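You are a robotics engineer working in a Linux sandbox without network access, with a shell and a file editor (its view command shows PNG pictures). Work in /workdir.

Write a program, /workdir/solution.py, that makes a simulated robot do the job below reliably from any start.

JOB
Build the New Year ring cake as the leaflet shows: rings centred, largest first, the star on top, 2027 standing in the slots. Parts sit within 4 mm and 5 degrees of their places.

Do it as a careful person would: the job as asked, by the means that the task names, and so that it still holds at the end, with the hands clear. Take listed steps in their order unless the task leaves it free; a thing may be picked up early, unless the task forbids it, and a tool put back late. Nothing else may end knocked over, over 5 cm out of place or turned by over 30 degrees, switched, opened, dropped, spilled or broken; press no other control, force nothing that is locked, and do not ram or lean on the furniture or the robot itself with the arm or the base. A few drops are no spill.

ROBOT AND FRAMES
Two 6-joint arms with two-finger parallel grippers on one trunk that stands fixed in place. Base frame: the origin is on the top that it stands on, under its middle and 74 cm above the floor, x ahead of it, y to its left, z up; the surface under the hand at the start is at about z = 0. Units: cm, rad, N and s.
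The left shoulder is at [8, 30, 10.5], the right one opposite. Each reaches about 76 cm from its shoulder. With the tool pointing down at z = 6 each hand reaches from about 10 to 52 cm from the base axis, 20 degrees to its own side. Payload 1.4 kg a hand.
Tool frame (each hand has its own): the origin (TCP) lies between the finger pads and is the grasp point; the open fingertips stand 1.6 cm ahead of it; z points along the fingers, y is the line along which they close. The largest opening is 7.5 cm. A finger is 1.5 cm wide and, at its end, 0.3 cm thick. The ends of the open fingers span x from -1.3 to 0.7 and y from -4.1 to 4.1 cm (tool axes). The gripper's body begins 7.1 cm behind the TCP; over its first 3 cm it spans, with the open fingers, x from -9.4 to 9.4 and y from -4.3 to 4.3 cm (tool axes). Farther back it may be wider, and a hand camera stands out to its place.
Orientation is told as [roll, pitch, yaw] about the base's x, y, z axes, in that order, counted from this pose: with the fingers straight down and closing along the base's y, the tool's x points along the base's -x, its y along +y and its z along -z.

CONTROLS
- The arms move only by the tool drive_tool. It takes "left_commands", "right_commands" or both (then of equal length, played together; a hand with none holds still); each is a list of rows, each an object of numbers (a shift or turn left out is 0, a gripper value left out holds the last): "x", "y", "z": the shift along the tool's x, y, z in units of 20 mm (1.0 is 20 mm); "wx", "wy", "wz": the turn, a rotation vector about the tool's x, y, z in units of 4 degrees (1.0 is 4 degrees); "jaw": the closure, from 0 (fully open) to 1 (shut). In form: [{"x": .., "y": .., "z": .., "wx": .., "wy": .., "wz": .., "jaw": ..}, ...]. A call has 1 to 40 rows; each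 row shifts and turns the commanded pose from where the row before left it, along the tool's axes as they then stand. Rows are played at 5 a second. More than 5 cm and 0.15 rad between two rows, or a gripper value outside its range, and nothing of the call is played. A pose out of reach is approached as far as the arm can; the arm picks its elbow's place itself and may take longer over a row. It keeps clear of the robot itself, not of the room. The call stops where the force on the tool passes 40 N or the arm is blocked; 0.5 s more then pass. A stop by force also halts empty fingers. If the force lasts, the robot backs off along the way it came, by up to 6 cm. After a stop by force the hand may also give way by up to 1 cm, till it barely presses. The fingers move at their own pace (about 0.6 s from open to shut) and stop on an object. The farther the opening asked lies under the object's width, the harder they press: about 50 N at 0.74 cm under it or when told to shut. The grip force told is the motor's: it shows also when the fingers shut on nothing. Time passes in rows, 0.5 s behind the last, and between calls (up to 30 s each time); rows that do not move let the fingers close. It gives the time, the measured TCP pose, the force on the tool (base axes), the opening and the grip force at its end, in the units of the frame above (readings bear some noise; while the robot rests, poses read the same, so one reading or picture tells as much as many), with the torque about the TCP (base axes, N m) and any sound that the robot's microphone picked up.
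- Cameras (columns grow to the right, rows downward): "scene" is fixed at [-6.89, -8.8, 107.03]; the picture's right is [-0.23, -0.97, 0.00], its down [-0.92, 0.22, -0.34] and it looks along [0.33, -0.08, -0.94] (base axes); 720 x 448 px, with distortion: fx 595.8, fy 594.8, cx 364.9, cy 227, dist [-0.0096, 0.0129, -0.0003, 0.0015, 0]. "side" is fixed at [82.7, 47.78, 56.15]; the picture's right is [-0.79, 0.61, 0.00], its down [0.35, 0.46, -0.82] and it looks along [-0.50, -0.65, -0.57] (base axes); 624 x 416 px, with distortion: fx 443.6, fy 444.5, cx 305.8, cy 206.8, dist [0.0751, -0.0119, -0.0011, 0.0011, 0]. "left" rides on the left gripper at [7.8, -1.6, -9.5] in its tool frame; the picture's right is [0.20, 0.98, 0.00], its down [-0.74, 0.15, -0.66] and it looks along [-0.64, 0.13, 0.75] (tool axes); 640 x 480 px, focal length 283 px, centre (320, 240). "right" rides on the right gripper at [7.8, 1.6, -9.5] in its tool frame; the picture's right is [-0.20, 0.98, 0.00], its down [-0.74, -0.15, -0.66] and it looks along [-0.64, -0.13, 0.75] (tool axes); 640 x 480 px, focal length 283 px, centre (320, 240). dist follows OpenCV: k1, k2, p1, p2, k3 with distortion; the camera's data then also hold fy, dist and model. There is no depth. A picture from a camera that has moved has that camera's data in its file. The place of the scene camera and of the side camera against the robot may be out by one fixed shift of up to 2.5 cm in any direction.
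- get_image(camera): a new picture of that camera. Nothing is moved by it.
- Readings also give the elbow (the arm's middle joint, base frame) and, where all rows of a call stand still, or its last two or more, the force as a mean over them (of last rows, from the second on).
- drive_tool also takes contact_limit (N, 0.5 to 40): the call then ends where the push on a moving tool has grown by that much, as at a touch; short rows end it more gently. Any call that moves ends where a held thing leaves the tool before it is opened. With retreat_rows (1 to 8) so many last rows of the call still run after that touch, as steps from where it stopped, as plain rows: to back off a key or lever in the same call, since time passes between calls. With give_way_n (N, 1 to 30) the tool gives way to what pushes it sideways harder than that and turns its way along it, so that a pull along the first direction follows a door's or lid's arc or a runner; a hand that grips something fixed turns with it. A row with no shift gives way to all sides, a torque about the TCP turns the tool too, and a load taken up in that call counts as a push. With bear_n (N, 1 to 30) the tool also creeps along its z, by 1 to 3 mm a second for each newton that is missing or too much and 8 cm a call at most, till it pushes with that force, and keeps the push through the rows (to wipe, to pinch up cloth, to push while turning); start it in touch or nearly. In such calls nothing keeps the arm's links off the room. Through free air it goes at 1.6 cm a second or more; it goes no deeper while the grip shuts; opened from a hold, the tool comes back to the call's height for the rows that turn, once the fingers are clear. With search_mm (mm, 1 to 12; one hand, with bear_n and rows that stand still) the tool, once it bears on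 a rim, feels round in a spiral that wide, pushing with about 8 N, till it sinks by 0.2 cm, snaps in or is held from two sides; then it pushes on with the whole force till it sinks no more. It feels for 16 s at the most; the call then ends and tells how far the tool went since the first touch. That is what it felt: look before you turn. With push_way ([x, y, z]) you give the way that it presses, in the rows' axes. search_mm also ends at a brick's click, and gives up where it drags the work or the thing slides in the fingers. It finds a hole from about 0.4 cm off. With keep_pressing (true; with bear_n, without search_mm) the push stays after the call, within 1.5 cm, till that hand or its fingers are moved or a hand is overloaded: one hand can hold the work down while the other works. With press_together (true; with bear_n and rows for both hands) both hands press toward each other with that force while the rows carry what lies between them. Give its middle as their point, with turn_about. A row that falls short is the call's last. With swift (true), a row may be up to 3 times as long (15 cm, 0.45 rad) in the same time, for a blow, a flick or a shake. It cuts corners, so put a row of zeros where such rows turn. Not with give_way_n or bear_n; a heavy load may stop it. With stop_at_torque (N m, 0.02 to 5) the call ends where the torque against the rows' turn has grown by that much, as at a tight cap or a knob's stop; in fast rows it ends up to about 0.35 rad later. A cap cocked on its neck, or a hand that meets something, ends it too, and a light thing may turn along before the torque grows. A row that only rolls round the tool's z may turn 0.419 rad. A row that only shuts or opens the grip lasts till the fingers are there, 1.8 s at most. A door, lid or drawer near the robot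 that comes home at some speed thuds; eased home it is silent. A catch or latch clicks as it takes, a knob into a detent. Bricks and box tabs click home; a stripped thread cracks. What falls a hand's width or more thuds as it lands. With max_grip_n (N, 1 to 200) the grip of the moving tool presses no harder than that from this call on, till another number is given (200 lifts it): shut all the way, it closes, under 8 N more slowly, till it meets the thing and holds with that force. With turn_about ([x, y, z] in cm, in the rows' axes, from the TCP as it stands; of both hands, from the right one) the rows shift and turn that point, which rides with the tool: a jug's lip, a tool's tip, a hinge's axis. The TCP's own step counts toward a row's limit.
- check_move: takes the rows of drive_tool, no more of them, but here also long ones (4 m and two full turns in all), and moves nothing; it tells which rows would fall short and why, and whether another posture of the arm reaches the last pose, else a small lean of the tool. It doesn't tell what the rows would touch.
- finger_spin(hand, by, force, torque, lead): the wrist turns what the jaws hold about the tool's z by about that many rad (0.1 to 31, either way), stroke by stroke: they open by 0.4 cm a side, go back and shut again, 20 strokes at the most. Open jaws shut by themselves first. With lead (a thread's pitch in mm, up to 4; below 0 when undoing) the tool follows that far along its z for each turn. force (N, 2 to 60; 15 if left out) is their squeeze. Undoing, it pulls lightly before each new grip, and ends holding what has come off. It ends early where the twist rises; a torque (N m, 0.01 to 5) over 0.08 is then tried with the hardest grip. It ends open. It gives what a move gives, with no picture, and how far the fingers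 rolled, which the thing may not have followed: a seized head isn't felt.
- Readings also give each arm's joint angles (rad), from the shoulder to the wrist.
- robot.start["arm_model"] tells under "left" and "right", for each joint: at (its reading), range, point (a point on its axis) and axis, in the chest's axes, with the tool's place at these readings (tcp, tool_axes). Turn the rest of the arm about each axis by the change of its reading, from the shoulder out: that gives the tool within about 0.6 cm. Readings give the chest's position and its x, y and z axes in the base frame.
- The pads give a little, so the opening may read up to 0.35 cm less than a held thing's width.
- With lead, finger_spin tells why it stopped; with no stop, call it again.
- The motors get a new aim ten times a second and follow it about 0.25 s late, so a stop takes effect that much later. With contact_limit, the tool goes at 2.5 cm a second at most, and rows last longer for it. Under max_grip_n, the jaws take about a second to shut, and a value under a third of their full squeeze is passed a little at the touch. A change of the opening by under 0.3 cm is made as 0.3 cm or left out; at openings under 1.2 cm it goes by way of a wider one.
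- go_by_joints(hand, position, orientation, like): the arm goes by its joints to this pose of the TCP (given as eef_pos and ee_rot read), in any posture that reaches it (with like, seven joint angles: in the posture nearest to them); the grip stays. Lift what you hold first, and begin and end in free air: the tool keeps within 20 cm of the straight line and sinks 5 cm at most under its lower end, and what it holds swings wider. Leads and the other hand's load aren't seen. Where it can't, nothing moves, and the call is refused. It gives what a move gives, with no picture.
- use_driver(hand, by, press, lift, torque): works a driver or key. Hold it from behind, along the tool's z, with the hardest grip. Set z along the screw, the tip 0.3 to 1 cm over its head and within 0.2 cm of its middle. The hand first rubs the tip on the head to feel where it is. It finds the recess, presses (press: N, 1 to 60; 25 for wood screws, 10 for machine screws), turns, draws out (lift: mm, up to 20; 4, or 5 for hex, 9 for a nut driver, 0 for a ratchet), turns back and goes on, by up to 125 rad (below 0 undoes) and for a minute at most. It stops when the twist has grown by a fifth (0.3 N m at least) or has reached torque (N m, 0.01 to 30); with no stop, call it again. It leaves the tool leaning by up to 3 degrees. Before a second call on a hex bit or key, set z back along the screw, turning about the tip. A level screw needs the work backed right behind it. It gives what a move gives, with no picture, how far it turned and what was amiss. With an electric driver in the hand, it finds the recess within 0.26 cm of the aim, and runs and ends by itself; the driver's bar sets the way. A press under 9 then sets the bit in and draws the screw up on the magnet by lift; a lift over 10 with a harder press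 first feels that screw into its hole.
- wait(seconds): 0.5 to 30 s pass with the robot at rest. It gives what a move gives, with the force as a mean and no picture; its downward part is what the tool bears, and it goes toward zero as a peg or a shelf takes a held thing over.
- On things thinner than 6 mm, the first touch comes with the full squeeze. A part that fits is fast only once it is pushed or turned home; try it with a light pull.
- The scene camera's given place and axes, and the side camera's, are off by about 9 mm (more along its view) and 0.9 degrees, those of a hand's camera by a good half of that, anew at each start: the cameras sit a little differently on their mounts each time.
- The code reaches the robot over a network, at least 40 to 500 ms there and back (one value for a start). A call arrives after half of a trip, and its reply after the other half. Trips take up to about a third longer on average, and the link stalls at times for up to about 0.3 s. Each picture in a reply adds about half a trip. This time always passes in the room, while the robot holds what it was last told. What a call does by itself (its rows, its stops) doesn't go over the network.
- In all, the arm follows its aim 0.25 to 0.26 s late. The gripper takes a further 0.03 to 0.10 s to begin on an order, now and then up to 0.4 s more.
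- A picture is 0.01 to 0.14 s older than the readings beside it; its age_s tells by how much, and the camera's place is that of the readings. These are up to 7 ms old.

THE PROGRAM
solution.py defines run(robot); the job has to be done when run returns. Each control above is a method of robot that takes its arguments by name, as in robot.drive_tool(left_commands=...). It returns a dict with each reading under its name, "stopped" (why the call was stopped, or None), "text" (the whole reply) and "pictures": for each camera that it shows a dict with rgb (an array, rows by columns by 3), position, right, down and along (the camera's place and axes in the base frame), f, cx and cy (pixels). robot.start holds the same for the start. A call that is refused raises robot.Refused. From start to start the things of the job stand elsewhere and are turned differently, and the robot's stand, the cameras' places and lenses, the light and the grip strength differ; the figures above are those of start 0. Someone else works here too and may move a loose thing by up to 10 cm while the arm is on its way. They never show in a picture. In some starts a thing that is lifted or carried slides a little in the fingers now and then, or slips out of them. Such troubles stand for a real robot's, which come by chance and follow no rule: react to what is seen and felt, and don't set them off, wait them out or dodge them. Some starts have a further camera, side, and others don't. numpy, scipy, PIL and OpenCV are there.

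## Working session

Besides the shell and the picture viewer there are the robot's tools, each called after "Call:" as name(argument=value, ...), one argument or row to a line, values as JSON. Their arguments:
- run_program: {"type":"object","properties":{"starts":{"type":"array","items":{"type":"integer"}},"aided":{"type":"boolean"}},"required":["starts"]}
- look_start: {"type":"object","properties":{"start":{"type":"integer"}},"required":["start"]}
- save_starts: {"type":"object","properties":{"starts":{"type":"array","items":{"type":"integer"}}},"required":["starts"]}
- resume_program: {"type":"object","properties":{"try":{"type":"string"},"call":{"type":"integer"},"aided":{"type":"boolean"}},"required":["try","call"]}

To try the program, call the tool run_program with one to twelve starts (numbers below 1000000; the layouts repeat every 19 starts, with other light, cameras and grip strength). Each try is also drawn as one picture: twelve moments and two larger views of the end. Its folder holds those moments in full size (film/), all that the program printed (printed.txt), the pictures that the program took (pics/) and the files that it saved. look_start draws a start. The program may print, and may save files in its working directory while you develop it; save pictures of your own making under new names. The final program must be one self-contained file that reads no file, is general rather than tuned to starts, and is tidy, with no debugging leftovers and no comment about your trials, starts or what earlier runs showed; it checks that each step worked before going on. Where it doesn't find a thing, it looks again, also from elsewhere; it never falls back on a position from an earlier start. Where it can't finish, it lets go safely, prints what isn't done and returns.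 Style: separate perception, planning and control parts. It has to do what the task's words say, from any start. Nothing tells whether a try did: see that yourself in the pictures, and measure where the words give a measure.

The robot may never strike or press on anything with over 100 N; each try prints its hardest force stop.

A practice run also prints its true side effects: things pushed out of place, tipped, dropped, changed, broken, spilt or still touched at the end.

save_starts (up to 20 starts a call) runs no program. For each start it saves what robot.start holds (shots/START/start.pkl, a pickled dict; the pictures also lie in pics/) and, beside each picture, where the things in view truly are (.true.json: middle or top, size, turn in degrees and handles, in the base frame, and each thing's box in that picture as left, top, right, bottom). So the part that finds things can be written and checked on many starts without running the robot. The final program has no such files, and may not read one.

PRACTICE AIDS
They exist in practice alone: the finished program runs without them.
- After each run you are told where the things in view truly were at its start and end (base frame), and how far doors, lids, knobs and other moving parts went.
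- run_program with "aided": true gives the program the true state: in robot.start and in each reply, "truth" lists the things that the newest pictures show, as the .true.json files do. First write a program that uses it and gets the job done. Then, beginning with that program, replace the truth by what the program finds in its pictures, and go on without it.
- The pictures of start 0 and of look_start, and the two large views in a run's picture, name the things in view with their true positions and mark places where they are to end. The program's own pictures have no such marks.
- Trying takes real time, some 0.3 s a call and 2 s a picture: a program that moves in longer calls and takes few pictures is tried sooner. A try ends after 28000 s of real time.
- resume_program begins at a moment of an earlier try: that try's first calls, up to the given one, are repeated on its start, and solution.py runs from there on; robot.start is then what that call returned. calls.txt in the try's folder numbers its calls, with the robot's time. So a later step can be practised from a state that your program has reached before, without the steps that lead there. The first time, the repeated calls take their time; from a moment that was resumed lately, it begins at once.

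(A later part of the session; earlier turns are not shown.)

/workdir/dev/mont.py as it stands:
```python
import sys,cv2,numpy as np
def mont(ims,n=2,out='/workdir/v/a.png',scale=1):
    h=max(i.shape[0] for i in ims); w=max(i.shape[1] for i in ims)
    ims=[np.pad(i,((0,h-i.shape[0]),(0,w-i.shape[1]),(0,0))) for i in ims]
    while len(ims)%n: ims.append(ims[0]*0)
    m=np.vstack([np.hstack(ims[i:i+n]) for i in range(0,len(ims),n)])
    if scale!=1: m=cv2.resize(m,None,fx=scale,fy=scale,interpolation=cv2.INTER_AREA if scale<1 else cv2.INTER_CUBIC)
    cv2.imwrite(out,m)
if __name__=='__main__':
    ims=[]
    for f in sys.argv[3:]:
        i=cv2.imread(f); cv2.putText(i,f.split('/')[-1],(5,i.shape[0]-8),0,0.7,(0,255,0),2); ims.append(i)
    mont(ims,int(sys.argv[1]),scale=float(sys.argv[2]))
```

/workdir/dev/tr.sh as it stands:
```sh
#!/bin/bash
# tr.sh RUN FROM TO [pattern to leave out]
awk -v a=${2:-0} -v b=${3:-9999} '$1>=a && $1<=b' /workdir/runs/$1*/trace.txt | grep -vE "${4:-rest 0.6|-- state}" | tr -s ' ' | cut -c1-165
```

```bash
cd /workdir; cat src/46_solid.py; cat src/44_ring.py; sed -n 1,140p src/40_view.py
```

```text
# ======================================================================================
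# Perception: the star and the figures
# ======================================================================================

NOTHING, CREAM, CHOCOLATE, GOLD, CREASE = range(5)


def slab(corners, thickness):
    """The corners of an upright plate, from (right, up) pairs as seen from its front."""
    return np.array([(x, -right, up) for right, up in corners
                     for x in (-thickness / 2, thickness / 2)])


def stroke(one_side, other_side, thickness=0.8):
    pairs = list(zip(one_side, other_side))
    return [slab([*a, *b], thickness) for a, b in zip(pairs, pairs[1:])]


def bar(left, right, bottom, top, thickness=0.8):
    return slab(itertools.product((left, right), (bottom, top)), thickness)


def turned(*profile):
    """The corners of a round body, from (radius, height) pairs."""
    return np.vstack([circle(20) * radius + height * UP for radius, height in profile])


def star_pieces():
    rim = circle(10)[:, [1, 0]] * np.tile([[2.26], [1.02]], (5, 1)) + (0, 4.56)
    points = [slab([(0, 4.56), rim[k - 1], rim[k], rim[k + 1]], 0.68) for k in range(0, 10, 2)]
    stand = [turned((0.93, 0.0), (0.93, 1.0)), turned((1.7, 1.0), (1.7, 1.9), (0.4, 2.5)),
             turned((0.45, 2.4), (0.45, 3.6))]
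    return [(piece, GOLD) for piece in points] + [(piece, CHOCOLATE) for piece in stand]


def figure_pieces(digit):
    if digit == "0":
        right, up = np.sin(np.arange(11) * np.pi / 5), np.cos(np.arange(11) * np.pi / 5)
        strokes = stroke(zip(1.72 * right, 3.16 + 2.62 * up), zip(0.85 * right, 3.16 + 1.68 * up))
        strokes.append(bar(-0.73, 0.73, 0.78, 1.25))
    elif digit == "2":
        strokes = stroke([(-1.7, 4.27), (-1.02, 5.41), (0.04, 5.75), (1.08, 5.33), (1.58, 4.36),
                          (1.28, 3.35), (-0.82, 1.12)],
                         [(-1.01, 3.88), (-0.48, 4.74), (0, 4.91), (0.46, 4.74), (0.75, 4.32),
                          (0.61, 3.83), (-1.72, 1.52)])
        strokes += [bar(-1.72, 1.64, 1.1, 1.88), bar(-0.73, 0.73, 0.78, 1.25)]
    else:
        strokes = stroke([(1.72, 5.65), (-0.13, 0.92)], [(0.87, 5.72), (-0.98, 0.92)])
        strokes += [bar(-1.71, 1.7, 5.04, 5.82), bar(-0.6, 0.35, 0.78, 1.2)]
    return [(piece, CREAM) for piece in strokes] + [(bar(-1.71, 1.71, 0, 0.8, 0.82), CHOCOLATE)]


class SolidModel:
    """The edges and creases of a body that is made of convex pieces."""

    roughness = 0.5

    def __init__(self, pieces, lowest=0.0, step=0.25):
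        self.pieces = [corners for corners, _ in pieces]
        planes, samples = [], []
        for corners, material in pieces:
            hull = ConvexHull(corners)
            planes.append(np.unique(hull.equations.round(5), axis=0))
            normals = hull.equations[:, :3]
            for (face, corner), other in np.ndenumerate(hull.neighbors):
                if face < other and normals[face] @ normals[other] < 0.9999:
                    start, end = hull.points[np.delete(hull.simplices[face], corner)]
                    count = int(np.ceil(length(end - start) / step))
                    inward = -unit(normals[face] + normals[other])
                    samples.append((Outline.line(start, end, inward, count, 0.0, material),
                                    np.tile(normals[[face, other]], (count, 1, 1))))
        edges = Outline.join([edge for edge, _ in samples])
        high = edges.points[:, 2] >= lowest
        self.all_edges = edges[high]
        self.normals = np.vstack([normals for _, normals in samples])[high]
        sizes = [len(piece) for piece in planes]
        self.planes, self.firsts = np.vstack(planes), np.cumsum([0] + sizes[:-1])
        self.materials = np.repeat([material for _, material in pieces], sizes)

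    def first_hit(self, eye, points):
        """On the rays through the points: the first face's normal and material, and how far
        before the point it lies."""
        slope = unit(points - eye) @ self.planes[:, :3].T + 1e-12
        crossing = -(self.planes @ np.r_[eye, 1]) / slope
        enters = np.maximum.reduceat(np.where(slope < 0, crossing, 0), self.firsts, 1)
        leaves = np.minimum.reduceat(np.where(slope > 0, crossing, np.inf), self.firsts, 1)
        depth = np.where(enters < leaves, enters, 1e6).min(1)
        face = np.abs(crossing - depth[:, None]).argmin(1)
        looks = np.c_[self.planes[face, :3], self.materials[face]] * (depth < 1e6)[:, None]
        return looks, length(points - eye) - depth

    def outline(self, eye):
        facing = (self.normals * (eye - self.all_edges.points)[:, None]).sum(-1) > 0
        sharp = (self.normals[:, 0] * self.normals[:, 1]).sum(1) < 0.6
        rim = self.all_edges[facing.any(1) & (sharp | ~facing.all(1))]
        rim = rim[self.first_hit(eye, rim.points)[1] < 0.05]
        across = unit(np.cross(rim.along, eye - rim.points))
        rim.inward = across * np.where((across * rim.inward).sum(1) < 0, -1, 1)[:, None]
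        deeper, inner, outer, farther = (self.first_hit(eye, rim.points + depth * rim.inward)[0]
                                         for depth in (0.14, 0.03, -0.03, -0.14))
        crease = inner[:, 3] == outer[:, 3]
        clear = ((inner[:, 3] == rim.kind) & (length(inner - outer) > 0.9)
                 & (length(outer - farther) < 0.9) & (~crease | (length(inner - deeper) < 0.9)))
        rim.kind = np.where(crease, CREASE, rim.kind)
        return rim[clear]

    def edges(self, view, pose, outline, pixels, normals, reach):
        """The nearest clear changes of colour that run along the outline; but none if what
        should be cream is as red as wood."""
        levels = scan(view, view.levels, pixels, normals, reach, 1)
        change = length(levels[:, 4:] - levels[:, :-4])
        nearness = 1 - 0.3 * np.linspace(-1, 1, change.shape[1]) ** 2
        offsets, clarity = find_peaks(change / (change + 0.2) * nearness)
        offsets = centred(view, pixels, normals, offsets)
        found = pixels + normals * offsets[:, None]
        across, along = (length(np.diff(scan(view, view.levels, found, way, 0, 1)[:, ::4], axis=1))
                         for way in (normals, normals[:, ::-1] * (1, -1)))
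        redness = view.nearest(view.hue, found + 2 * normals)[outline.kind == CREAM, 0]
        wooden = reach <= 2 and (redness > 0.15).sum() > len(redness) / 2
        return offsets, (clarity > 0.27) & (across > 1.7 * along)[:, 0] & (not wooden)

    def score(self, view, outline, poses, roughly=False):
        score = 0.5 * edge_match(view, outline, poses, roughly)
        for kind, image in ((CREAM, view.blue), (CHOCOLATE, view.cocoa), (GOLD, view.golden)):
            if (chosen := outline.kind == kind).any():
                score += chosen.mean() * contrast(view, image, outline[chosen], poses,
                                                  0.32 if roughly else 0.18, (-0.5, 0.5))
        return score

    def seek(self, view, place, spread):
        return best_of(fit_outline(view, self, place, spread, (4, 3, 2, 2), values)
                       for values in search([view], self, place, spread, 3))


# ======================================================================================
# Perception: rings
# ======================================================================================

SILHOUETTE, ICING = 0, 1


def likeness(hues, hue):
    """1 for the given hue, falling to 0 for others."""
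    return np.exp(-0.5 * (((hues - hue) / (0.11, 0.2)) ** 2).sum(-1))


class RingModel:
    """The inner and outer silhouette of a ring, and the wave of icing round its outside."""

    roughness = 0.6
    SECTION = np.array([(-0.15, 0.0), (-0.01, 0.2), (0.0, 0.8), (-0.45, 1.4),
                        (-1.18, 1.4), (-1.52, 0.82), (-1.5, 0.22), (-1.32, 0.0)])
    WAVE = np.array([(0.01, 0.28), (0.06, 0.47), (0.01, 0.83), (-0.2, 1.21), (-0.33, 1.35)])

    def __init__(self, ring):
        self.radius = ring.radius
        self.middle = ring.middle
        self.waves = ring.waves
        self.radial = circle(int(30 + 9 * ring.radius))
        self.crest = self.radial * ring.middle + RING_HEIGHT * UP

    def silhouette(self, eye):
        section = self.SECTION + (self.radius, 0)
        radius, height = section.T
        bearing = np.arctan2(radius - (self.radial @ eye)[:, None], eye[2] - height)
        pieces = []
        for sign in (1, -1):
            touched = section[(sign * bearing).argmax(1)]
            points = self.radial * touched[:, :1] + UP * touched[:, 1:]
            along = unit(np.roll(points, -1, 0) - np.roll(points, 1, 0))
            slope = sign * (sign * bearing).max(1)[:, None]
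            inward = -sign * (self.radial * np.cos(slope) + UP * np.sin(slope))
            pieces.append(Outline(points, along, inward, SILHOUETTE))
        return Outline.join(pieces)

    def icing(self, eye):
        radial = circle(8 * self.waves)
        offset, height = np.tile(self.WAVE[[2, 3, 4, 3, 2, 1, 0, 1]].T, self.waves)
        corners = radial * (self.radius + offset)[:, None] + np.outer(height, UP)
        points = (corners + np.roll(corners, -1, 0)) / 2
        along = unit(np.roll(corners, -1, 0) - corners)
        outward = unit(points - radial * self.middle - 0.6 * UP)
        wave = Outline(points, along, np.cross(along, outward), ICING)
        return wave[(outward * unit(eye - points)).sum(1) > 0.25]

    def outline(self, eye):
        outline = Outline.join([self.silhouette(eye), self.icing(eye)])
        rays = outline.points + np.multiply.outer(np.arange(0.8, 2 * self.radius, 0.4),
                                                  unit(eye - outline.points))
        from_core = np.hypot(length(rays[..., :2]) - self.middle, rays[..., 2] - RING_HEIGHT / 2)
        return outline[from_core.min(0) > 0.64]

    def edges(self, view, pose, outline, pixels, normals, reach):
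        crest = view.pixels(apply(pose, self.crest))
        hues = view.nearest(view.hue, crest)[view.shows(crest)]
        hues = np.vstack([hues[likeness(hues, DOUGH_HUE) > 0.2], DOUGH_HUE])
        dough = np.sqrt(likeness(scan(view, view.hue, pixels, normals, reach, 1),
                                 np.median(hues, 0)))
        levels = scan(view, view.levels, pixels, normals, reach, 1)
        offsets, rise = find_peaks(0.5 * (dough[:, 4:] - dough[:, :-4])
                                   + length(levels[:, 4:] - levels[:, :-4]))
        blue = scan(view, view.blue, pixels, normals, reach, 3)
        lines, height = find_peaks(blue[:, 6:-6] - np.maximum(blue[:, :-12], blue[:, 12:]))
        icing = outline.kind == ICING
        return np.where(icing, lines, offsets), np.where(icing, height > 0.12, rise > 0.15)

    def score(self, view, outline, poses, roughly=False):
        pixels = view.pixels(apply(poses, outline.points[outline.kind == ICING]))
        icing = mean_shown(view, pixels, view.nearest(view.icing, pixels))
        rim = outline[outline.kind == SILHOUETTE]
        if roughly:
            pixels = view.pixels(apply(poses, rim.points + 0.35 * rim.inward))
            dough = mean_shown(view, pixels, np.minimum(view.nearest(view.dough, pixels), 0.7))
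            return edge_match(view, rim, poses, roughly) + 0.5 * dough + 0.2 * icing
        return (0.7 * contrast(view, view.dough, rim, poses, 0.3) + 0.4 * icing
                + contrast(view, view.levels[..., 0], rim, poses, 0.25, (0.0, 0.8)))

    def seek(self, view, place, spread):
        """Fits the ring where it is expected and where a search finds it, and takes the
        best fit. The last value turns its icing."""
        def fit(values):
            scores = self.score(view, outline_in(view, self, place(values)), place(values + turns))
            return fit_outline(view, self, place, np.r_[spread[:-1], 10.0], (8, 5, 3, 2),
                               values + turns[scores.argmax()])

        turns = np.outer(np.arange(16) * np.pi / 8 / self.waves, np.eye(len(spread))[-1])
        found = search([view], self, place, np.r_[spread[:-1], np.pi / self.waves], 3)
        return best_of(map(fit, [0 * spread, *found]))


# ======================================================================================
# Perception: pictures and the fitting of outlines
# ======================================================================================

DOUGH_HUE = np.array([0.34, 0.62])


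def blurred(image, sigma=0.7):
    return cv2.GaussianBlur(image.astype(np.float32), (0, 0), sigma)


class View:
    """A picture, its camera's pose in the world, the pixels that the hand hides, and spheres
    (x, y, z, radius) that stand for other things that may be in the way."""

    def __init__(self, picture, pose):
        self.rgb = picture["rgb"].astype(np.float32)
        self.pose = pose
        self.focal = np.array([picture["f"], picture.get("fy", picture["f"])])
        self.centre = np.array([picture["cx"], picture["cy"]]) - 0.5
        self.distortion = picture.get("dist", [0.0, 0.0])
        self.hidden = np.ones(self.rgb.shape[:2], np.uint8)
        self.hidden[4:-4, 4:-4] = 0
        self.blockers = np.zeros((0, 4))

    @property
    def eye(self):
        return origin(self.pose)

    def moved(self, correction=np.eye(4)):
        """A copy with a corrected pose, in which more can be hidden."""
        view = copy.copy(self)
        view.pose, view.hidden = correction @ self.pose, self.hidden.copy()
        return view

    def among(self, parts):
        """A copy in which these parts hide what lies behind them."""
        view = copy.copy(self)
        view.blockers = np.vstack([self.blockers] + [part.body(part.pose) for part in parts])
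        return view

    def unblocked(self, points):
        rays, centres = points - self.eye, self.blockers[:, :3] - self.eye
        depths = unit(rays) @ centres.T
        pierced = length(centres) ** 2 - depths ** 2 < self.blockers[:, 3] ** 2
        return ~(pierced & (depths < length(rays)[:, None] - 0.5)).any(1)

    @cached_property
    def colour(self):
        return blurred(self.rgb, 0.5)

    @cached_property
    def warmth(self):
        """Red against blue, free of shading: high on cake and gold, low on slate and trays."""
        red, blue = self.rgb[..., 0], self.rgb[..., 2]
        return blurred((red - blue) / (red + blue + 20))

    @cached_property
    def slate(self):
        """1 on what is dark and cold."""
        return np.clip(1.5 - self.warmth / 0.06, 0, 1) * np.clip(3.5 - self.brightness / 0.2, 0, 1)

    @cached_property
    def glow(self):
        """Red less blue in linear light, in which a blurred edge keeps its place."""
        linear = (self.rgb / 255) ** 2.2
        return blurred(linear[..., 0] - linear[..., 2])

    @cached_property
    def hue(self):
        """Red against green and green against blue, as logarithms."""
        levels = np.log(blurred(self.rgb) + 6)
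        return levels[..., :2] - levels[..., 1:]

    @cached_property
    def levels(self):
        return np.log(blurred(self.rgb, 0.6) + 25)

    @cached_property
    def dough(self):
        """About 1 on the rings, half that on gold and wood, and 0 on grey and in deep shade."""
        tint = np.clip((self.hue / DOUGH_HUE).min(2), 0, 1.2)
        lit = np.percentile(self.brightness[tint >= np.percentile(tint, 90)], 70)
        return tint * np.clip(2 * self.brightness / lit - 0.5, 0, 1)

    @cached_property
    def blue(self):
        return np.log(blurred(self.rgb[..., 2], 0.6) + 20)

    @cached_property
    def cocoa(self):
        """High on what is dark and reddish."""
        return self.hue @ np.float32([0.8, -0.3]) - 0.4 * np.log(blurred(self.rgb[..., 1]) + 20)

    @cached_property
    def golden(self):
        return self.hue[..., 1] - 0.5 * self.hue[..., 0]

    @cached_property
    def icing(self):
        """High on and near thin white lines."""
        lines = cv2.morphologyEx(self.blue, cv2.MORPH_TOPHAT, np.ones((7, 7), np.uint8))
        return blurred(np.clip(lines / 0.3, 0, 1), 2.0)

    @cached_property
    def brightness(self):
        return blurred(self.rgb.max(2) / 255, 0.6)

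    @cached_property
    def edge_maps(self):
        """For eight directions, how clearly an edge across them is near: finely and roughly."""
        slopes = np.stack([cv2.Sobel(self.levels, -1, *order) / 4 for order in ((1, 0), (0, 1))], -1)
        size = length(slopes.reshape(*slopes.shape[:2], 6)) + 1e-6
        alignments = length(np.swapaxes(slopes @ np.float32(circle(16)[:8, :2].T), 2, 3))
        edges = (alignments / size[..., None]) ** 8 * np.clip(size / 0.15 - 0.4, 0, 1)[..., None]
        maps = np.array([blurred(cv2.dilate(edges, np.ones((width, width))), 0.5 * width + 0.5)
                         for width in (1, 3)])
        return maps - 0.7 * maps.mean(-1, keepdims=True)

    def pixels(self, points):
        local = apply(inverse(self.pose), points)
        flat = local[..., :2] / np.maximum(local[..., 2:], 0.5)
        if self.distortion[0]:
            square = np.minimum((flat ** 2).sum(-1, keepdims=True), 1.5)
            flat = flat * (1 + self.distortion[0] * square + self.distortion[1] * square ** 2)
        return flat * self.focal + self.centre

    def indices(self, pixels):
        rows, columns = self.hidden.shape
        return (np.clip(pixels[..., 1] + 0.5, 0, rows - 1).astype(int),
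                np.clip(pixels[..., 0] + 0.5, 0, columns - 1).astype(int))

    def nearest(self, image, pixels):
        return image[self.indices(pixels)]

    def sample(self, image, pixels):
        return cv2.remap(image, pixels.astype(np.float32), None, cv2.INTER_LINEAR,
                         borderMode=cv2.BORDER_REPLICATE)

    def shows(self, pixels):
```

```bash
cd /workdir; cat dev/h.py dev/v1.py dev/sum.sh; ls runs | tail -14
```

```text
# ---- dev harness: logging
import pickle, builtins, traceback, time as _time
np.set_printoptions(precision=2, suppress=True, linewidth=190)
_f = open('trace.txt', 'w')
TIME_ALLOWED = 2000.0
LOG = []; LAST = {}; TRUTH = {}; CUR = {}
def tr(*a): builtins.print('%4.0f' % LAST.get('time', 0), *a, file=_f, flush=True)
def print(*a): tr('!!', *a); builtins.print(*a)
def _key(t):
    return t['name'] + ('%.1f' % max(t['size']) if 'ring' in t['name'] else '')
def _merge(tt):
    twos = [t for t in tt if 'two' in t['name']]
    new = {_key(t): t for t in tt if 'two' not in t['name']}
    if 'two0' not in TRUTH:
        new.update({'two%d' % i: t for i, t in enumerate(twos)})
    else:
        ks = [k for k in ('two0', 'two1') if k in TRUTH]
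        best = min(itertools.permutations(('two0', 'two1'), len(twos)), key=lambda p: sum(length(np.subtract(TRUTH[k]['centre'], t['centre'])) if k in TRUTH else 5 for k, t in zip(p, twos)))
        new.update(dict(zip(best, twos)))
    for k, t in new.items():
        if k in TRUTH and k != CUR.get('key') and (length(np.subtract(TRUTH[k]['centre'], t['centre'])) > .25 or abs(TRUTH[k]['tilt'] - t['tilt']) > 4):
            tr('   ** MOVED', k, TRUTH[k]['centre'], TRUTH[k]['yaw'], '->', t['centre'], t['yaw'], 'tilt', t['tilt'])
        TRUTH[k] = t
def key_of(p):
    if isinstance(p, Ring): return 'almond ring%.1f' % (2 * p.radius)
    if isinstance(p, Star): return 'chocolate star topper'
    if p.digit != '2': return 'chocolate figure ' + {'0': 'zero', '7': 'seven'}[p.digit]
    at = CUR.get('at') if CUR.get('part') is p else None
    at = p.pose if at is None else at
    return min(('two0', 'two1'), key=lambda k: length(TRUTH[k]['centre'] - apply(at, p.centre)) if k in TRUTH and at is not None else 99)
def _pair(table): CUR['at'] = None
def true_board():
    B = TRUTH['slate cake board']; return upright(*B['centre'][:2], 0, np.radians(B['yaw'] + 90))
def true_of(p):
    return TRUTH.get(key_of(p)) if TRUTH else None
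def err(p, pose):
    t = true_of(p)
    CUR['at'] = pose if CUR.get('part') is p else CUR.get('at'); t = true_of(p)
    if isinstance(p, Figure) and p.digit == '2' and TRUTH: t = min((TRUTH[k] for k in ('two0', 'two1') if k in TRUTH), key=lambda t: length(t['centre'] - apply(pose, p.centre)))
    if not t: return ''
    c = apply(CUR['table'].board @ inverse(true_board()), t['centre'])
    mid = {Ring: .7, Star: 3.45, Figure: 2.9}[type(p)]
    return 'err %s T%d/%d' % (apply(pose, mid * UP) - c, np.degrees(tilt_of(pose)), t['tilt'])
def off(p):
    t = true_of(p)
    if not t: return ''
    g = p.goal(true_board()); return 'OFF %s z%.1f T%d Y%d' % ((t['centre'] - origin(g))[:2], t['foot_top_z'][0] - g[2, 3], t['tilt'], t['yaw'] - TRUTH['slate cake board']['yaw'])
_note = Arm.note
def note(self, reply):
    _note(self, reply); LAST.update(reply)
    if reply.get('truth'): _merge(reply['truth'])
Arm.note = note
_picture = Arm.picture
def picture(self):
    reply = self.robot.get_image(camera=self.side); pic = reply['pictures'][self.side]
    if reply.get('truth'): _merge(reply['truth'])
    p = CUR.get('part'); table = CUR['table']
    LOG.append(dict(tag=CUR.get('tag'), side=self.side, pic=dict(pic, rgb=cv2.imencode('.png', pic['rgb'], [cv2.IMWRITE_PNG_COMPRESSION, 1])[1]), q=self.readings, cam=self.calibration.camera(self.readings), tool=self.tool, opening=self.opening, truth=dict(TRUTH), time=LAST['time'],
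                    part=table.parts.index(p) if p else None, poses=[q.pose for q in table.parts], board=table.board))
    return pic
Arm.picture = picture
def wrap_method(cls, name, after=None, before=None):
    f = getattr(cls, name)
    def g(self, *a, **k):
        old = CUR.get('tag'); CUR['tag'] = name
        if before: before(self, *a, **k)
        try: r = f(self, *a, **k)
        finally: CUR['tag'] = old
        if after: after(self, r, *a, **k)
        return r
    setattr(cls, name, g)
_measure_resting = measure_resting
def measure_resting(view, part, guess, doubt, tilt=0.02):
    f = _measure_resting(view, part, guess, doubt, tilt)
    if CUR.get('tag') in ('examine', 'inspect'): CUR.setdefault('fits', []).append('%s %.2f/%d' % (part.name[-4:], f.share, f.count)); return f
    tr('    #%d rest %.1f  %.2f/%d' % (len(LOG) - 1, doubt, f.share, f.count), 'step', origin(f.pose) - origin(guess), err(part, f.pose), off(part) if CUR.get('done') else '')
    return f
measure_resting_dev = measure_resting
_update = Held.update
def update(self, view, tool, may_jump=True):
    before = self.values.copy(); s = _update(self, view, tool, may_jump); a = CUR['arm']
    LOG[-1].update(held=before, after=self.values.copy(), planned=self.planned, pinch=self.pinch)
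    tr('    #%d held %.2f' % (len(LOG) - 1, s), '%.2f/%.0f' % (a.opening, LAST[a.side + '_grip_force']), self.values[:7], err(self.part, tool @ self.shape(self.values)), off(self.part) if length(origin(tool)[:2] - origin(CUR['h'].goal)[:2]) < 10 else '')
    return s
Held.update = update
def _start(self):
    CUR['at'] = None; CUR.update(part=self.part, key=key_of(self.part) if TRUTH else None, arm=self.arm, h=self, done=False); g = self.plan.grasp
    tr(self.part.name, self.arm.side, 'cost %.1f width %.1f pitch %.1f' % (self.plan.cost, self.grip.width, np.arctan2(g[2, 0], -g[2, 2])), origin(self.part.pose), '->', origin(self.goal))
wrap_method(Handling, 'run', before=_start)
wrap_method(Handling, 'let_go', before=lambda self: CUR.update(done=True))
wrap_method(Handling, 'track')
wrap_method(Arm, 'lower', after=lambda self, r, tool, *a: tr('    lowered to %.2f' % (self.tool[2, 3] - tool[2, 3]), np.array(LAST[self.side + '_ft_force'])))
for _c in (Handling, StarHandling): wrap_method(_c, 'find_seat', after=lambda self, r, v, s: tr('        seat', r if r is None else origin(r) - origin(s), CUR.pop('b', '')))
wrap_method(Handling, 'sight', after=lambda self, r, d: tr('        judged', origin(self.part.pose) - origin(self.part.goal(self.table.board)), CUR.pop('b', '')) if CUR['done'] else 0)
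_measure_board = measure_board
def measure_board(*a):
    f = _measure_board(*a); CUR['b'] = 'board %.2f/%d' % (f.share, f.count); return f
wrap_method(Arm, 'calibrate', after=lambda self, r, t: tr('calibrated', self.side, len(self.calibration.sightings), self.calibration.values[:2], np.degrees(self.calibration.values[2:8])))
_evidence = evidence
def evidence(v, p, pose):
    r = _evidence(v, p, pose); CUR.setdefault('ev', []).extend(['%s:%s' % (p.name.replace(' cm ring', '').split()[-1], '/'.join('%d' % x for x in r))] * int(r.max() > 15)); return r
_recognise = recognise
def recognise(*a):
    r = _recognise(*a); fits = CUR.pop('fits', [])
    CUR['lost'] = [p for p in CUR['table'].parts if p.lost]; tr('    #%d recognise' % (len(LOG) - 1), *CUR.pop('ev', []))
    return r
wrap_method(Scout, 'examine', after=lambda *a: [tr('      found', p.name, origin(p.pose), 'Y%d' % np.degrees(yaw_of(p.pose)), err(p, p.pose)) for p in CUR['lost'] if not p.lost])
wrap_method(Scout, 'look_at', before=lambda self, t, b, *a: tr('look_at', t, len(b)))
_measure_heading = measure_heading
def measure_heading(v, rings, u):
    CUR['tag'] = 'examine'; y = _measure_heading(v, rings, u); CUR['tag'] = None; tr('heading %.1f' % np.degrees(y), (true_of(rings[0]) or {}).get('yaw'), *CUR.pop('fits', [])); return y
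_fixed_view = fixed_view
def fixed_view(pic, c):
    v = _fixed_view(pic, c); LOG.append(dict(tag='scene', pic=dict(pic, rgb=cv2.imencode('.png', pic['rgb'])[1]), truth=dict(TRUTH), cam=v.pose)); return v
_init = Builder.__init__
def init(self, robot): _init(self, robot); CUR['table'] = self.table; CUR['builder'] = self
Builder.__init__ = init
def _inspected(self, r):
    tr('   inspected #%d' % (len(LOG) - 1), *['%s:%s' % (p.name.replace(' cm ring', '').split()[-1], 'LOST' if p.lost else '%.2f' % p.offset(self.table.board)[0] + ('/' + err(p, p.pose)[4:] if TRUTH and 0 else '')) for p in self.table.parts if p.pose is not None and self.table.over_board(p.pose)])
wrap_method(Scout, 'inspect', after=_inspected, before=lambda self: CUR.update(key=None))
_measure_stacked = measure_stacked
def measure_stacked(view, ring, guess, doubt):
    f = _measure_stacked(view, ring, guess, doubt)
    if CUR.get('tag') != 'inspect': tr('        stacked', ring.name[4:8], '%.2f/%d' % (f.share, f.count), f.values[:2], err(ring, f.pose))
    return f
def _tip(self):
    tr('        tip %.2f' % (fingertip_height(self.arm.tool, self.arm.opening) - self.goal[2, 3]), 'hover %.2f' % self.hover)
wrap_method(RingHandling, 'align', after=lambda self, r, s: _tip(self))
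class Proxy:
    def __init__(self, robot): self.__dict__.update(_r=robot, start=robot.start, Refused=robot.Refused, count=0)
    def __getattr__(self, name):
        def call(**k):
            self.count += 1
            return getattr(self._r, name)(**k)
        return call
STATES = []; RESUME = None; RESUMES = []; FULL = None; DROP = {}
PART_KEYS = ('pose', 'home', 'lost', 'slot', 'moves', 'nudges', 'failed_picks')
def _checkpoint(self):
    t = self.table
    STATES.append(copy.deepcopy(dict(call=self.robot.count, time=LAST['time'], model=self.robot.start['arm_model'], cams=list(self.scout.corrections), corrections=self.scout.corrections,
        parts=[{k: v for k, v in vars(p).items() if k in PART_KEYS} for p in t.parts], table={k: getattr(t, k) for k in ('board', 'ground', 'trays', 'in_doubt')}, figures=[t.parts.index(f) for f in self.figures],
        arms=[dict({k: getattr(a, k) for k in ('aim', 'friction', 'handicap')}, cal=vars(a.calibration)) for a in self.arms], truth=TRUTH)))
    tr('-- state %d call %d' % (len(STATES) - 1, self.robot.count))
wrap_method(Builder, 'step', before=_checkpoint)
def _restore(self):
    s = RESUME; t = self.table
    for p, d in zip(t.parts, s['parts']): vars(p).update(d)
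    vars(t).update(s['table']); self.figures = [t.parts[i] for i in s['figures']]; self.scout.corrections = s['corrections']; TRUTH.update(s['truth'])
    for a, d in zip(self.arms, s['arms']): vars(a.calibration).update(d.pop('cal')); vars(a).update(d)
_run = run
def run(robot):
    global RESUME
    robot = Proxy(robot)
    if robot.start['time'] > 1: RESUME = min(RESUMES, key=lambda s: abs(s['time'] - robot.start['time']))
    DROP.update(eval(((RESUME['drop'] if RESUME else FULL) or '{}')))
    DROP.setdefault('seed', int(abs(sum(robot.start['left_eef_pos'])) * 1000))
    if RESUME:
        robot.count = RESUME['call']; robot.start = dict(robot.wait(seconds=.5), arm_model=RESUME['model'], pictures=dict.fromkeys(RESUME['cams']))
        Arm.wake = lambda self: None; Scout.survey = lambda self: _restore(CUR['builder'])
    _merge(robot.start.get('truth', [])); t0 = _time.process_time()
    try: _run(robot)
    except Exception: tr(traceback.format_exc()); builtins.print(traceback.format_exc()[-300:])
    finally:
        CUR['key'] = None; b = CUR['builder']
        if TRUTH:
            b.arms[0].note(robot.wait(seconds=.5))
            _pair(b.table)
            for p in b.table.parts: tr('END', p.name, off(p))
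        tr('cpu %.0f' % (_time.process_time() - t0))
        pickle.dump(STATES, open('states.pkl', 'wb'))
        pickle.dump(dict(log=LOG, cal={a.side: (a.calibration.seen_mount, a.calibration.values) for a in b.arms}), open('log.pkl', 'wb'))
from lib import *
import pickle,sys,glob
from mont import mont
np.set_printoptions(precision=2,suppress=True,linewidth=170)
def load(run):
    d=glob.glob(f'/workdir/runs/{run}*')[0] if '_' not in str(run) else f'/workdir/runs/{run}'
    return pickle.load(open(d+'/log.pkl','rb'))['log']
def pic_of(e):
    p=e['pic']
    return dict(p,rgb=cv2.imdecode(p['rgb'],1)) if p['rgb'].ndim<3 else p
def view_of(e):
    v=View(pic_of(e),e['cam']);v.hide_hand(e['tool'],e['opening']);return v
def draw(v,model,pose,im=None,k=2,col=None):
    if im is None: im=cv2.resize(v.rgb[:,:,::-1].astype('u1'),None,fx=k,fy=k,interpolation=cv2.INTER_CUBIC)
    o=outline_in(v,model,pose)
    if len(o.points)==0: return im
    px,n=o.seen_in(v,pose);d,f=model.edges(v,pose,o,px,n,2);ok=f&(np.abs(d)<2*model.roughness)
    for p,s in zip(px,ok):
        cv2.circle(im,tuple(((p+.5)*k-.5).round().astype(int).tolist()),1,col or ((0,255,0) if s else (255,0,255)),-1)
    return im
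def tile(ims,cols,path='/workdir/v/a.png'):
    h=max(i.shape[0] for i in ims);w=max(i.shape[1] for i in ims);rows=-(-len(ims)//cols)
    out=np.zeros((rows*h,cols*w,3),'u1')
    for k,i in enumerate(ims): out[k//cols*h:k//cols*h+i.shape[0],k%cols*w:k%cols*w+i.shape[1]]=i
    cv2.imwrite(path,out)
if __name__=='__main__':
    L=load(sys.argv[1]);ims=[]
    for i in map(int,sys.argv[2:]):
        im=np.ascontiguousarray(pic_of(L[i])['rgb'][:,:,::-1]);cv2.putText(im,str(i),(5,20),0,.7,(0,255,255),2);ims.append(im)
    tile(ims,2 if len(ims)<5 else 3)
#!/bin/bash
# sum.sh run-prefix : condensed traces
for d in /workdir/runs/$1*; do echo "== $(basename $d)"; grep -E '!!|MOVED|inspected|Error' $d/trace.txt | cut -c1-170
python3 - $d <<'PY'
import sys,re,numpy as np
L=open(sys.argv[1]+'/trace.txt').read().split('\n')
o=[]
for l in L:
    m=re.search(r'END .*OFF \[(.*)\] z(\S+) T(\d+) Y(\S+)',l)
    if m:
        d=np.hypot(*map(float,m[1].split()));y=(int(m[4])+90)%180-90
        o.append('%.0f'%(10*d)+('z'+m[2] if abs(float(m[2]))>.15 else '')+('T'+m[3] if int(m[3])>1 else '')+('Y%d'%y if 'ring' not in l and abs(y)>1 else ''))
print('END mm:',' '.join(o),'| moves',sum(' cost ' in l for l in L),'lowers',sum('lowered' in l for l in L),L[-2])
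PY
done
053_start219
053_start226
054_start304
054_start307
054_start309
054_start310
054_start312
054_start313
054_start314
054_start315
054_start316
054_start319
054_start320
054_start322
```

```bash
cd /workdir; dev/sum.sh 054_start315; dev/sum.sh 054_start316; dev/sum.sh 054_start319; dev/sum.sh 054_start309
```

```text
== 054_start315
 345 !! Trouble: the left arm was stopped: stopped in row 1 (left hand): the held thing left the tool; the commanded pose is now the measured one
 390    inspected #50 16.0:0.01 14.8:0.35
 556    inspected #73 16.0:0.05 14.8:0.37 13.6:0.33
 610    ** MOVED almond ring14.8 [40.7, 4.3, 3.3] -54.0 -> [40.9, 4.0, 3.3] -54.0 tilt 0
 617 !! Trouble: the left arm was stopped: stopped in row 2 (left hand): the held thing left the tool; the commanded pose is now the measured one
 664    inspected #83 16.0:0.03 14.8:LOST 13.6:LOST
 765    inspected #89 16.0:0.03 14.8:0.82 13.6:0.06
 815 !! Trouble: the left arm was stopped: stopped in row 10 (left hand): the held thing left the tool; the commanded pose is now the measured one
 859    inspected #96 16.0:0.74 14.8:0.80 13.6:LOST
 912    inspected #100 16.0:0.74 14.8:0.76 13.6:1.15
1001    inspected #112 16.0:0.07 14.8:0.74
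1164    ** MOVED almond ring13.6 [40.8, 4.7, 4.7] -107.0 -> [40.5, 4.6, 4.7] -106.0 tilt 0
1263    inspected #144 16.0:0.12 14.8:0.09 13.6:0.32 12.4:0.07
1349 !! Trouble: the 10.0 cm ring is not where it was
1669    inspected #203 16.0:0.12 14.8:0.09 13.6:0.34 12.4:0.12 11.2:0.18 10.0:0.05 8.8:0.21 7.6:0.10 6.4:0.06 5.2:0.29
1970 !! Trouble: a figure 2 does not go into its seat
1972 !! Trouble: a figure 2 has moved
2011 !! Giving up: the time is up
2011 !! Not in place: a figure 2, a figure 0, a figure 2, a figure 7.
END mm: 1 1 4 1 2 0 2 2 1 2 3 150z-0.4T53Y-26 208z-0.4Y-26 149z-0.4Y-26 176z-0.4Y-26 | moves 23 lowers 32 2012 cpu 258
== 054_start316
 347 !! Trouble: the right arm was stopped: stopped in row 4 (right hand): the held thing left the tool; the commanded pose is now the measured one
 377    inspected #53 16.0:LOST 14.8:LOST
 415    inspected #57 16.0:0.08 14.8:0.19
 516    inspected #72 16.0:0.09 14.8:0.64 13.6:0.26
 600    inspected #84 16.0:0.09 14.8:0.63
 821    ** MOVED almond ring12.4 [42.1, -20.9, 6.1] -71.0 -> [42.3, -20.7, 6.1] -70.0 tilt 0
 871    inspected #125 16.0:0.10 14.8:0.08 13.6:0.20 12.4:0.52 11.2:0.05
 954    inspected #136 16.0:0.08 14.8:0.08 13.6:0.18 12.4:0.53
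 990 !! Trouble: the 12.4 cm ring gives too much in the fingers
1018    inspected #142 16.0:0.09 14.8:0.09 13.6:0.16 12.4:0.85
1475    ** MOVED chocolate figure seven [19.5, -11.8, 3.7] -89.0 -> [20.6, -11.8, 1.4] -100.0 tilt 111
1475    ** MOVED two0 [19.6, -17.8, 3.7] -89.0 -> [20.6, -17.8, 3.6] -100.0 tilt 24
1479    ** MOVED chocolate figure zero [19.6, -29.9, 3.7] -98.0 -> [19.6, -29.8, 9.6] -98.0 tilt 0
1483    ** MOVED chocolate figure zero [19.6, -29.8, 9.6] -98.0 -> [29.3, -24.1, 6.7] -92.0 tilt 0
1486    ** MOVED chocolate figure zero [29.3, -24.0, 6.7] -92.0 -> [29.2, -23.9, 5.2] -92.0 tilt 1
1497    ** MOVED chocolate figure zero [29.4, -24.0, 5.2] -92.0 -> [29.5, -24.0, 5.5] -92.0 tilt 0
1500    ** MOVED chocolate figure zero [29.5, -24.0, 5.5] -92.0 -> [29.2, -24.0, 5.0] -92.0 tilt 1
1504    ** MOVED chocolate figure zero [29.2, -23.9, 4.8] -92.0 -> [29.4, -24.0, 5.4] -92.0 tilt 0
1516    ** MOVED chocolate figure zero [29.3, -24.1, 5.2] -92.0 -> [29.3, -24.1, 4.8] -92.0 tilt 0
1520    ** MOVED chocolate figure zero [29.3, -24.1, 4.8] -92.0 -> [29.5, -24.1, 5.3] -92.0 tilt 0
1531    ** MOVED chocolate figure zero [29.6, -24.0, 5.5] -92.0 -> [29.4, -24.0, 5.1] -92.0 tilt 0
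1533    ** MOVED chocolate figure zero [29.4, -24.0, 5.1] -92.0 -> [29.5, -24.0, 4.8] -92.0 tilt 0
1537    ** MOVED chocolate figure zero [29.5, -24.0, 4.8] -92.0 -> [29.2, -24.0, 5.1] -92.0 tilt 0
1538    ** MOVED chocolate figure zero [29.2, -24.0, 5.1] -92.0 -> [29.4, -24.0, 5.6] -92.0 tilt 1
1541    ** MOVED chocolate figure zero [29.3, -24.0, 5.6] -92.0 -> [29.1, -24.1, 5.4] -92.0 tilt 1
1548    ** MOVED chocolate figure zero [29.3, -24.0, 5.4] -92.0 -> [29.2, -24.0, 4.9] -92.0 tilt 1
1552    ** MOVED chocolate figure zero [29.2, -24.0, 4.8] -92.0 -> [29.3, -23.8, 5.4] -92.0 tilt 1
1557    ** MOVED chocolate figure zero [29.4, -23.7, 5.4] -92.0 -> [29.1, -23.5, 5.2] -92.0 tilt 2
1566    ** MOVED chocolate figure zero [29.4, -23.6, 5.2] -92.0 -> [29.4, -23.6, 4.9] -92.0 tilt 1
1570    ** MOVED chocolate figure zero [29.5, -23.6, 4.8] -92.0 -> [29.3, -23.8, 5.0] -91.0 tilt 1
1571    ** MOVED chocolate figure zero [29.3, -23.8, 5.0] -91.0 -> [29.4, -23.9, 5.3] -92.0 tilt 1
1576    ** MOVED chocolate figure zero [29.4, -23.9, 5.2] -92.0 -> [29.1, -24.0, 5.1] -92.0 tilt 3
1582    ** MOVED chocolate figure zero [29.0, -24.0, 5.1] -92.0 -> [29.4, -23.9, 5.2] -92.0 tilt 2
1587    ** MOVED chocolate figure zero [29.4, -24.0, 5.3] -92.0 -> [29.3, -24.0, 4.8] -92.0 tilt 2
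1591    ** MOVED chocolate figure zero [29.3, -24.0, 4.8] -92.0 -> [29.7, -23.7, 5.0] -92.0 tilt 2
1602    ** MOVED chocolate figure zero [29.8, -23.7, 5.2] -92.0 -> [29.6, -23.8, 4.9] -92.0 tilt 2
1606    ** MOVED chocolate figure zero [29.6, -23.8, 4.9] -92.0 -> [28.9, -23.9, 4.9] -92.0 tilt 2
1607    ** MOVED chocolate figure zero [28.9, -23.9, 4.9] -92.0 -> [29.0, -23.9, 5.2] -92.0 tilt 2
1621    ** MOVED chocolate figure zero [29.1, -23.7, 5.3] -92.0 -> [29.0, -23.7, 4.9] -92.0 tilt 2
1625    ** MOVED chocolate figure zero [29.0, -23.7, 4.9] -92.0 -> [29.1, -23.7, 6.2] -92.0 tilt 2
1630    ** MOVED chocolate figure zero [29.1, -23.7, 6.2] -92.0 -> [37.1, -41.9, 5.9] -31.0 tilt 2
1633    ** MOVED chocolate figure zero [37.1, -41.9, 5.9] -31.0 -> [37.0, -42.1, 4.4] -31.0 tilt 1
1637    ** MOVED chocolate figure zero [36.9, -42.0, 4.2] -31.0 -> [37.1, -42.1, 4.4] -31.0 tilt 2
1639    ** MOVED chocolate figure zero [37.1, -42.1, 4.4] -31.0 -> [37.0, -42.1, 4.1] -31.0 tilt 1
1641    ** MOVED chocolate figure zero [37.0, -42.1, 4.1] -31.0 -> [36.9, -42.1, 3.8] -31.0 tilt 1
1642    ** MOVED chocolate figure zero [36.9, -42.1, 3.8] -31.0 -> [36.9, -42.1, 3.4] -31.0 tilt 2
1649 !! Trouble: a figure 2 does not go into its seat
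1651 !! Trouble: a figure 2 has moved
1730 !! Trouble: a figure 0 is not where it was
1974    ** MOVED two0 [20.4, -17.7, 3.6] -100.0 -> [19.3, -17.5, 1.6] -100.0 tilt 101
1974    ** MOVED two0 [19.3, -17.5, 1.6] -100.0 -> [19.5, -17.6, 1.4] -100.0 tilt 111
2085 !! Giving up: the time is up
2101 !! Not in place: a figure 2, a figure 0, a figure 2, a figure 7.
END mm: 1 1 2 2 2 1 2 1 1 1 2 354z-0.8Y31 251z-0.8Y61 112z-1.2T111Y-8 185z-1.2T111Y-8 | moves 24 lowers 35 2102 cpu 339
== 054_start319
 960 !! Trouble: a figure 0 is not in the fingers
1258 !! Trouble: the right arm cannot reach
1273 !! Trouble: a figure 7 has moved
1384 !! Trouble: a figure 7 is not in the fingers
1412 !! Trouble: a figure 7 has moved
1458 !! Trouble: a figure 7 is not in the fingers
1755 !! Trouble: a figure 7 is not in the fingers
2002 !! Giving up: the time is up
2012 !! Not in place: a figure 2, a figure 7.
END mm: 1 0 0 1 0 1 1 1 0 1 1 113z-0.4Y3 1 1 495z-1.2T90Y36 | moves 20 lowers 22 2014 cpu 549
== 054_start309
 444    inspected #65 16.0:0.24 14.8:0.12 13.6:0.09 12.4:0.15
 522 !! Trouble: the right arm was stopped: stopped in row 2 (right hand): the arm was blocked (hand on something outside); the commanded pose is now the measured one
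 554 !! Trouble: the right arm was stopped: stopped in row 7 (right hand): the held thing left the tool; the commanded pose is now the measured one
 753 !! Trouble: the right arm was stopped: stopped in row 8 (right hand): the held thing left the tool; the commanded pose is now the measured one
1188    inspected #187 16.0:0.24 14.8:0.12 13.6:0.09 12.4:0.18 11.2:0.09 10.0:0.10 8.8:0.03 7.6:0.02 6.4:0.07 5.2:0.58 star:0.32 2:0.01 0:0.06 2:0.03 7:0.16
1432    ** MOVED chocolate figure zero [31.2, -18.6, 4.1] -90.0 -> [30.0, -18.3, 4.1] -92.0 tilt 27
1432    ** MOVED two1 [31.2, -23.5, 4.1] -90.0 -> [26.8, -25.0, 1.1] -80.0 tilt 104
1436 !! Trouble: the star is not where it was
1476    inspected #233 16.0:0.23 14.8:0.13 13.6:0.09 12.4:0.17 11.2:0.08 10.0:0.10 8.8:0.03 7.6:0.03 6.4:0.06 5.2:0.18 star:LOST 2:0.09 0:1.14 2:LOST 7:0.16
1625    inspected #243 16.0:0.24 14.8:0.12 13.6:0.08 12.4:0.17 11.2:0.08 10.0:0.10 8.8:0.03 7.6:0.03 6.4:0.04 5.2:0.17 star:LOST 2:0.11 0:1.33 2:5.96 7:0.17
2012 !! Giving up: the time is up
2025 !! Not in place: the star, a figure 0, a figure 2.
END mm: 2 1 1 2 1 1 0 0 1 1 151z-15.3T71Y-20 1 13T28 47z-1.3T104Y10 1 | moves 21 lowers 35 2027 cpu 439
```

```bash
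cd /workdir; dev/tr.sh 054_start316 1380 1500 'xxxx' | head -70
```

```text
1380 #200 held 0.74 4.44/4 [-0.02 0.04 0.09 -0. -0. -0. 0.86] err [-0.28 0.05 -0.13] T0/0 
1383 #201 held 0.83 4.44/3 [-0. 0.05 0.08 -0.01 -0.01 0. 0.86] err [-0.21 0.02 -0.11] T0/0 
1388 #202 held 0.89 4.44/4 [-0.02 0.05 0.08 -0.01 -0. -0. 0.86] err [-0.04 -0.05 -0.18] T1/1 OFF [ 0. -0.01] z1.7 T1 Y15
1388 seat [-0.04 0.03 -0.05] board 1.00/75
1392 #203 held 0.79 4.44/3 [-0.02 0.04 0.08 -0.01 -0. -0. 0.86] err [ 0.01 -0.06 -0.17] T0/0 OFF [-0.1 0.09] z0.4 T0 Y16
1392 seat [-0.05 0.02 0.02] board 1.00/70
1392 tip 0.27 hover 0.33
1398 #204 rest 0.5 0.82/110 step [ 0.14 0.05 -0.27] err [ 0.06 -0.01 -0.25] T0/0 OFF [0. 0.09] z0.0 T0 Y16
1398 stacked 5.2 0.78/105 [ 0.1 -0.01] err [ 0. -0.02 -0. ] T0/0
1398 stacked 6.4 0.68/56 [-0.04 0.03] err [ 0.03 -0.07 -0. ] T0/0
1398 judged [0. 0.06 0. ] board 0.99/78
1398 -- state 27 call 712
1398 the star right cost 1.8 width 4.3 pitch -0.4 [29.8 -2.7 0.57] -> [ 45.76 -21.18 14.2 ]
1403 #205 rest 1.5 0.83/150 step [ 0.02 -0.02 -0.04] err [0.04 0.1 0.08] T0/0 
1408 #206 rest 0.4 0.81/147 step [ 0.09 -0.11 -0.01] err [ 0.12 -0. 0.07] T0/0 
1414 lowered to 0.08 [-0.4 0.5 3. ]
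1417 #207 held 0.81 4.24/10 [-0.17 0.03 -0.09 0.04 -0. -0.01 1. ] err [ 0.06 0.01 -0.01] T1/2 
1420 #208 held 0.79 4.24/10 [-0.15 0.03 -0.07 0.03 0.01 -0.01 1. ] err [0.05 0.03 0.13] T1/1 
1426 #209 held 0.73 4.24/10 [-0.15 0.03 -0.08 0.04 0.01 -0. 1. ] err [ 0.12 -0.17 -0.09] T1/1 OFF [-0.2 0.29] z2.4 T1 Y1
1426 #209 rest 0.2 0.73/96 step [ 0.02 -0.02 -0.14] err [ 0.08 -0.13 -0.19] T0/0 
1426 seat [ 0.08 -0.04 -0.19] board 1.00/55
1433 #210 held 0.77 4.24/10 [-0.15 0.03 -0.08 0.04 0.01 -0. 1. ] err [ 0.1 -0.06 -0.06] T0/1 OFF [ 0. -0.01] z1.2 T1 Y0
1433 #210 rest 0.2 0.67/88 step [ 0.02 -0.02 -0.16] err [ 0.05 -0.03 -0.17] T0/0 
1433 seat [ 0.05 0.06 -0.17] board 1.00/50
1436 #211 held 0.77 4.24/10 [-0.15 0.03 -0.08 0.04 0.01 -0. 1. ] err [ 0.05 0.02 -0.07] T0/1 OFF [ 0. -0.01] z1.2 T1 Y0
1436 #211 rest 0.2 0.67/88 step [ 0.01 -0.01 -0.17] err [ 0. 0.02 -0.2 ] T0/0 
1436 seat [ 0. 0.11 -0.2 ] board 1.00/50
1441 #212 held 0.77 4.24/11 [-0.15 0.03 -0.08 0.04 0.01 0. 1. ] err [ 0.03 0.02 -0.03] T0/1 OFF [-0.1 0.09] z1.1 T1 Y0
1441 #212 rest 0.2 0.64/85 step [-0. 0.01 -0.14] err [ 0.01 -0. -0.13] T0/0 
1441 seat [ 0.01 0.09 -0.13] board 1.00/52
1449 lowered to 0.22 [4.4 1.8 4.4]
1449 #213 held 0.71 4.24/10 [-0.14 0.03 -0.06 0.04 0.02 0. 1. ] err [ 0.03 -0.06 0. ] T0/0 OFF [0. 0.19] z-0.1 T0 Y0
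1449 #214 held 0.70 4.24/10 [-0.13 0.03 -0.06 0.04 0.02 0. 1. ] err [ 0.03 -0.07 -0.09] T0/0 OFF [0. 0.19] z-0.1 T0 Y0
1449 seat [-0. 0. -0.01] board 1.00/51
1455 #215 rest 0.5 0.87/157 step [-0.01 0.04 -0.12] err [-0.03 -0.01 -0.07] T0/0 OFF [0. 0.19] z-0.1 T0 Y0
1455 judged [-0.02 0.16 -0.04] board 1.00/55
1455 -- state 28 call 749
1455 a figure 2 right cost 1.4 width 0.8 pitch -0.0 [ 23.44 -30.01 0.7 ] -> [ 32.97 -23.45 1.2 ]
1465 #216 rest 1.5 0.87/53 step [ 0.18 -0.03 0.03] err [ 0.31 -5.91 -0.07] T0/0 
1468 #217 rest 0.4 0.70/57 step [-0.1 0.59 -0.04] err [ 0.23 -5.29 -0.11] T0/0 
1473 lowered to -0.06 [ 0.7 -1.2 2.2]
1475 ** MOVED chocolate figure seven [19.5, -11.8, 3.7] -89.0 -> [20.6, -11.8, 1.4] -100.0 tilt 111
1475 ** MOVED two0 [19.6, -17.8, 3.7] -89.0 -> [20.6, -17.8, 3.6] -100.0 tilt 24
1475 #218 held 0.00 0.72/43 [-0.06 -0. 0.11 -0. 0. 0. 1. ] err [-2.02 -4.92 -0.01] T0/27 
1479 ** MOVED chocolate figure zero [19.6, -29.9, 3.7] -98.0 -> [19.6, -29.8, 9.6] -98.0 tilt 0
1479 #219 held 0.38 0.72/43 [-0.06 -0. 0.11 -0. 0. 0. 1. ] err [-3.05 -4.79 8.07] T0/110 
1483 ** MOVED chocolate figure zero [19.6, -29.8, 9.6] -98.0 -> [29.3, -24.1, 6.7] -92.0 tilt 0
1483 #220 held 0.39 0.72/43 [-0.06 -0. 0.11 -0. 0. 0. 1. ] err [6.43 1.21 5.15] T0/110 OFF [-6.57 -1.15] z-1.2 T110 Y-8
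1483 seat [-0.04 0.04 0.07] board 0.97/73
1486 ** MOVED chocolate figure zero [29.3, -24.0, 6.7] -92.0 -> [29.2, -23.9, 5.2] -92.0 tilt 1
1490 #221 held 0.42 0.72/43 [-0.06 -0. 0.11 -0. 0. 0. 1. ] err [6.41 1.29 3.92] T0/110 OFF [-6.57 -1.15] z-1.2 T110 Y-8
1490 seat [-0.04 -0.01 0.07] board 0.99/72
1492 #222 held 0.46 0.72/43 [-0.06 -0. 0.11 -0. 0. 0. 1. ] err [6.5 1.28 3.83] T0/110 OFF [-6.57 -1.15] z-1.2 T110 Y-8
1492 seat [ 0.02 -0.03 0.03] board 0.95/69
1497 ** MOVED chocolate figure zero [29.4, -24.0, 5.2] -92.0 -> [29.5, -24.0, 5.5] -92.0 tilt 0
1497 #223 held 0.51 0.72/43 [ 0.05 -0.08 0.02 -0.02 0. -0. 1. ] err [6.74 1.39 3.82] T1/110 OFF [-6.57 -1.15] z-1.2 T110 Y-8
1497 seat [-0.04 0.11 0.06] board 0.99/72
1500 ** MOVED chocolate figure zero [29.5, -24.0, 5.5] -92.0 -> [29.2, -24.0, 5.0] -92.0 tilt 1
```

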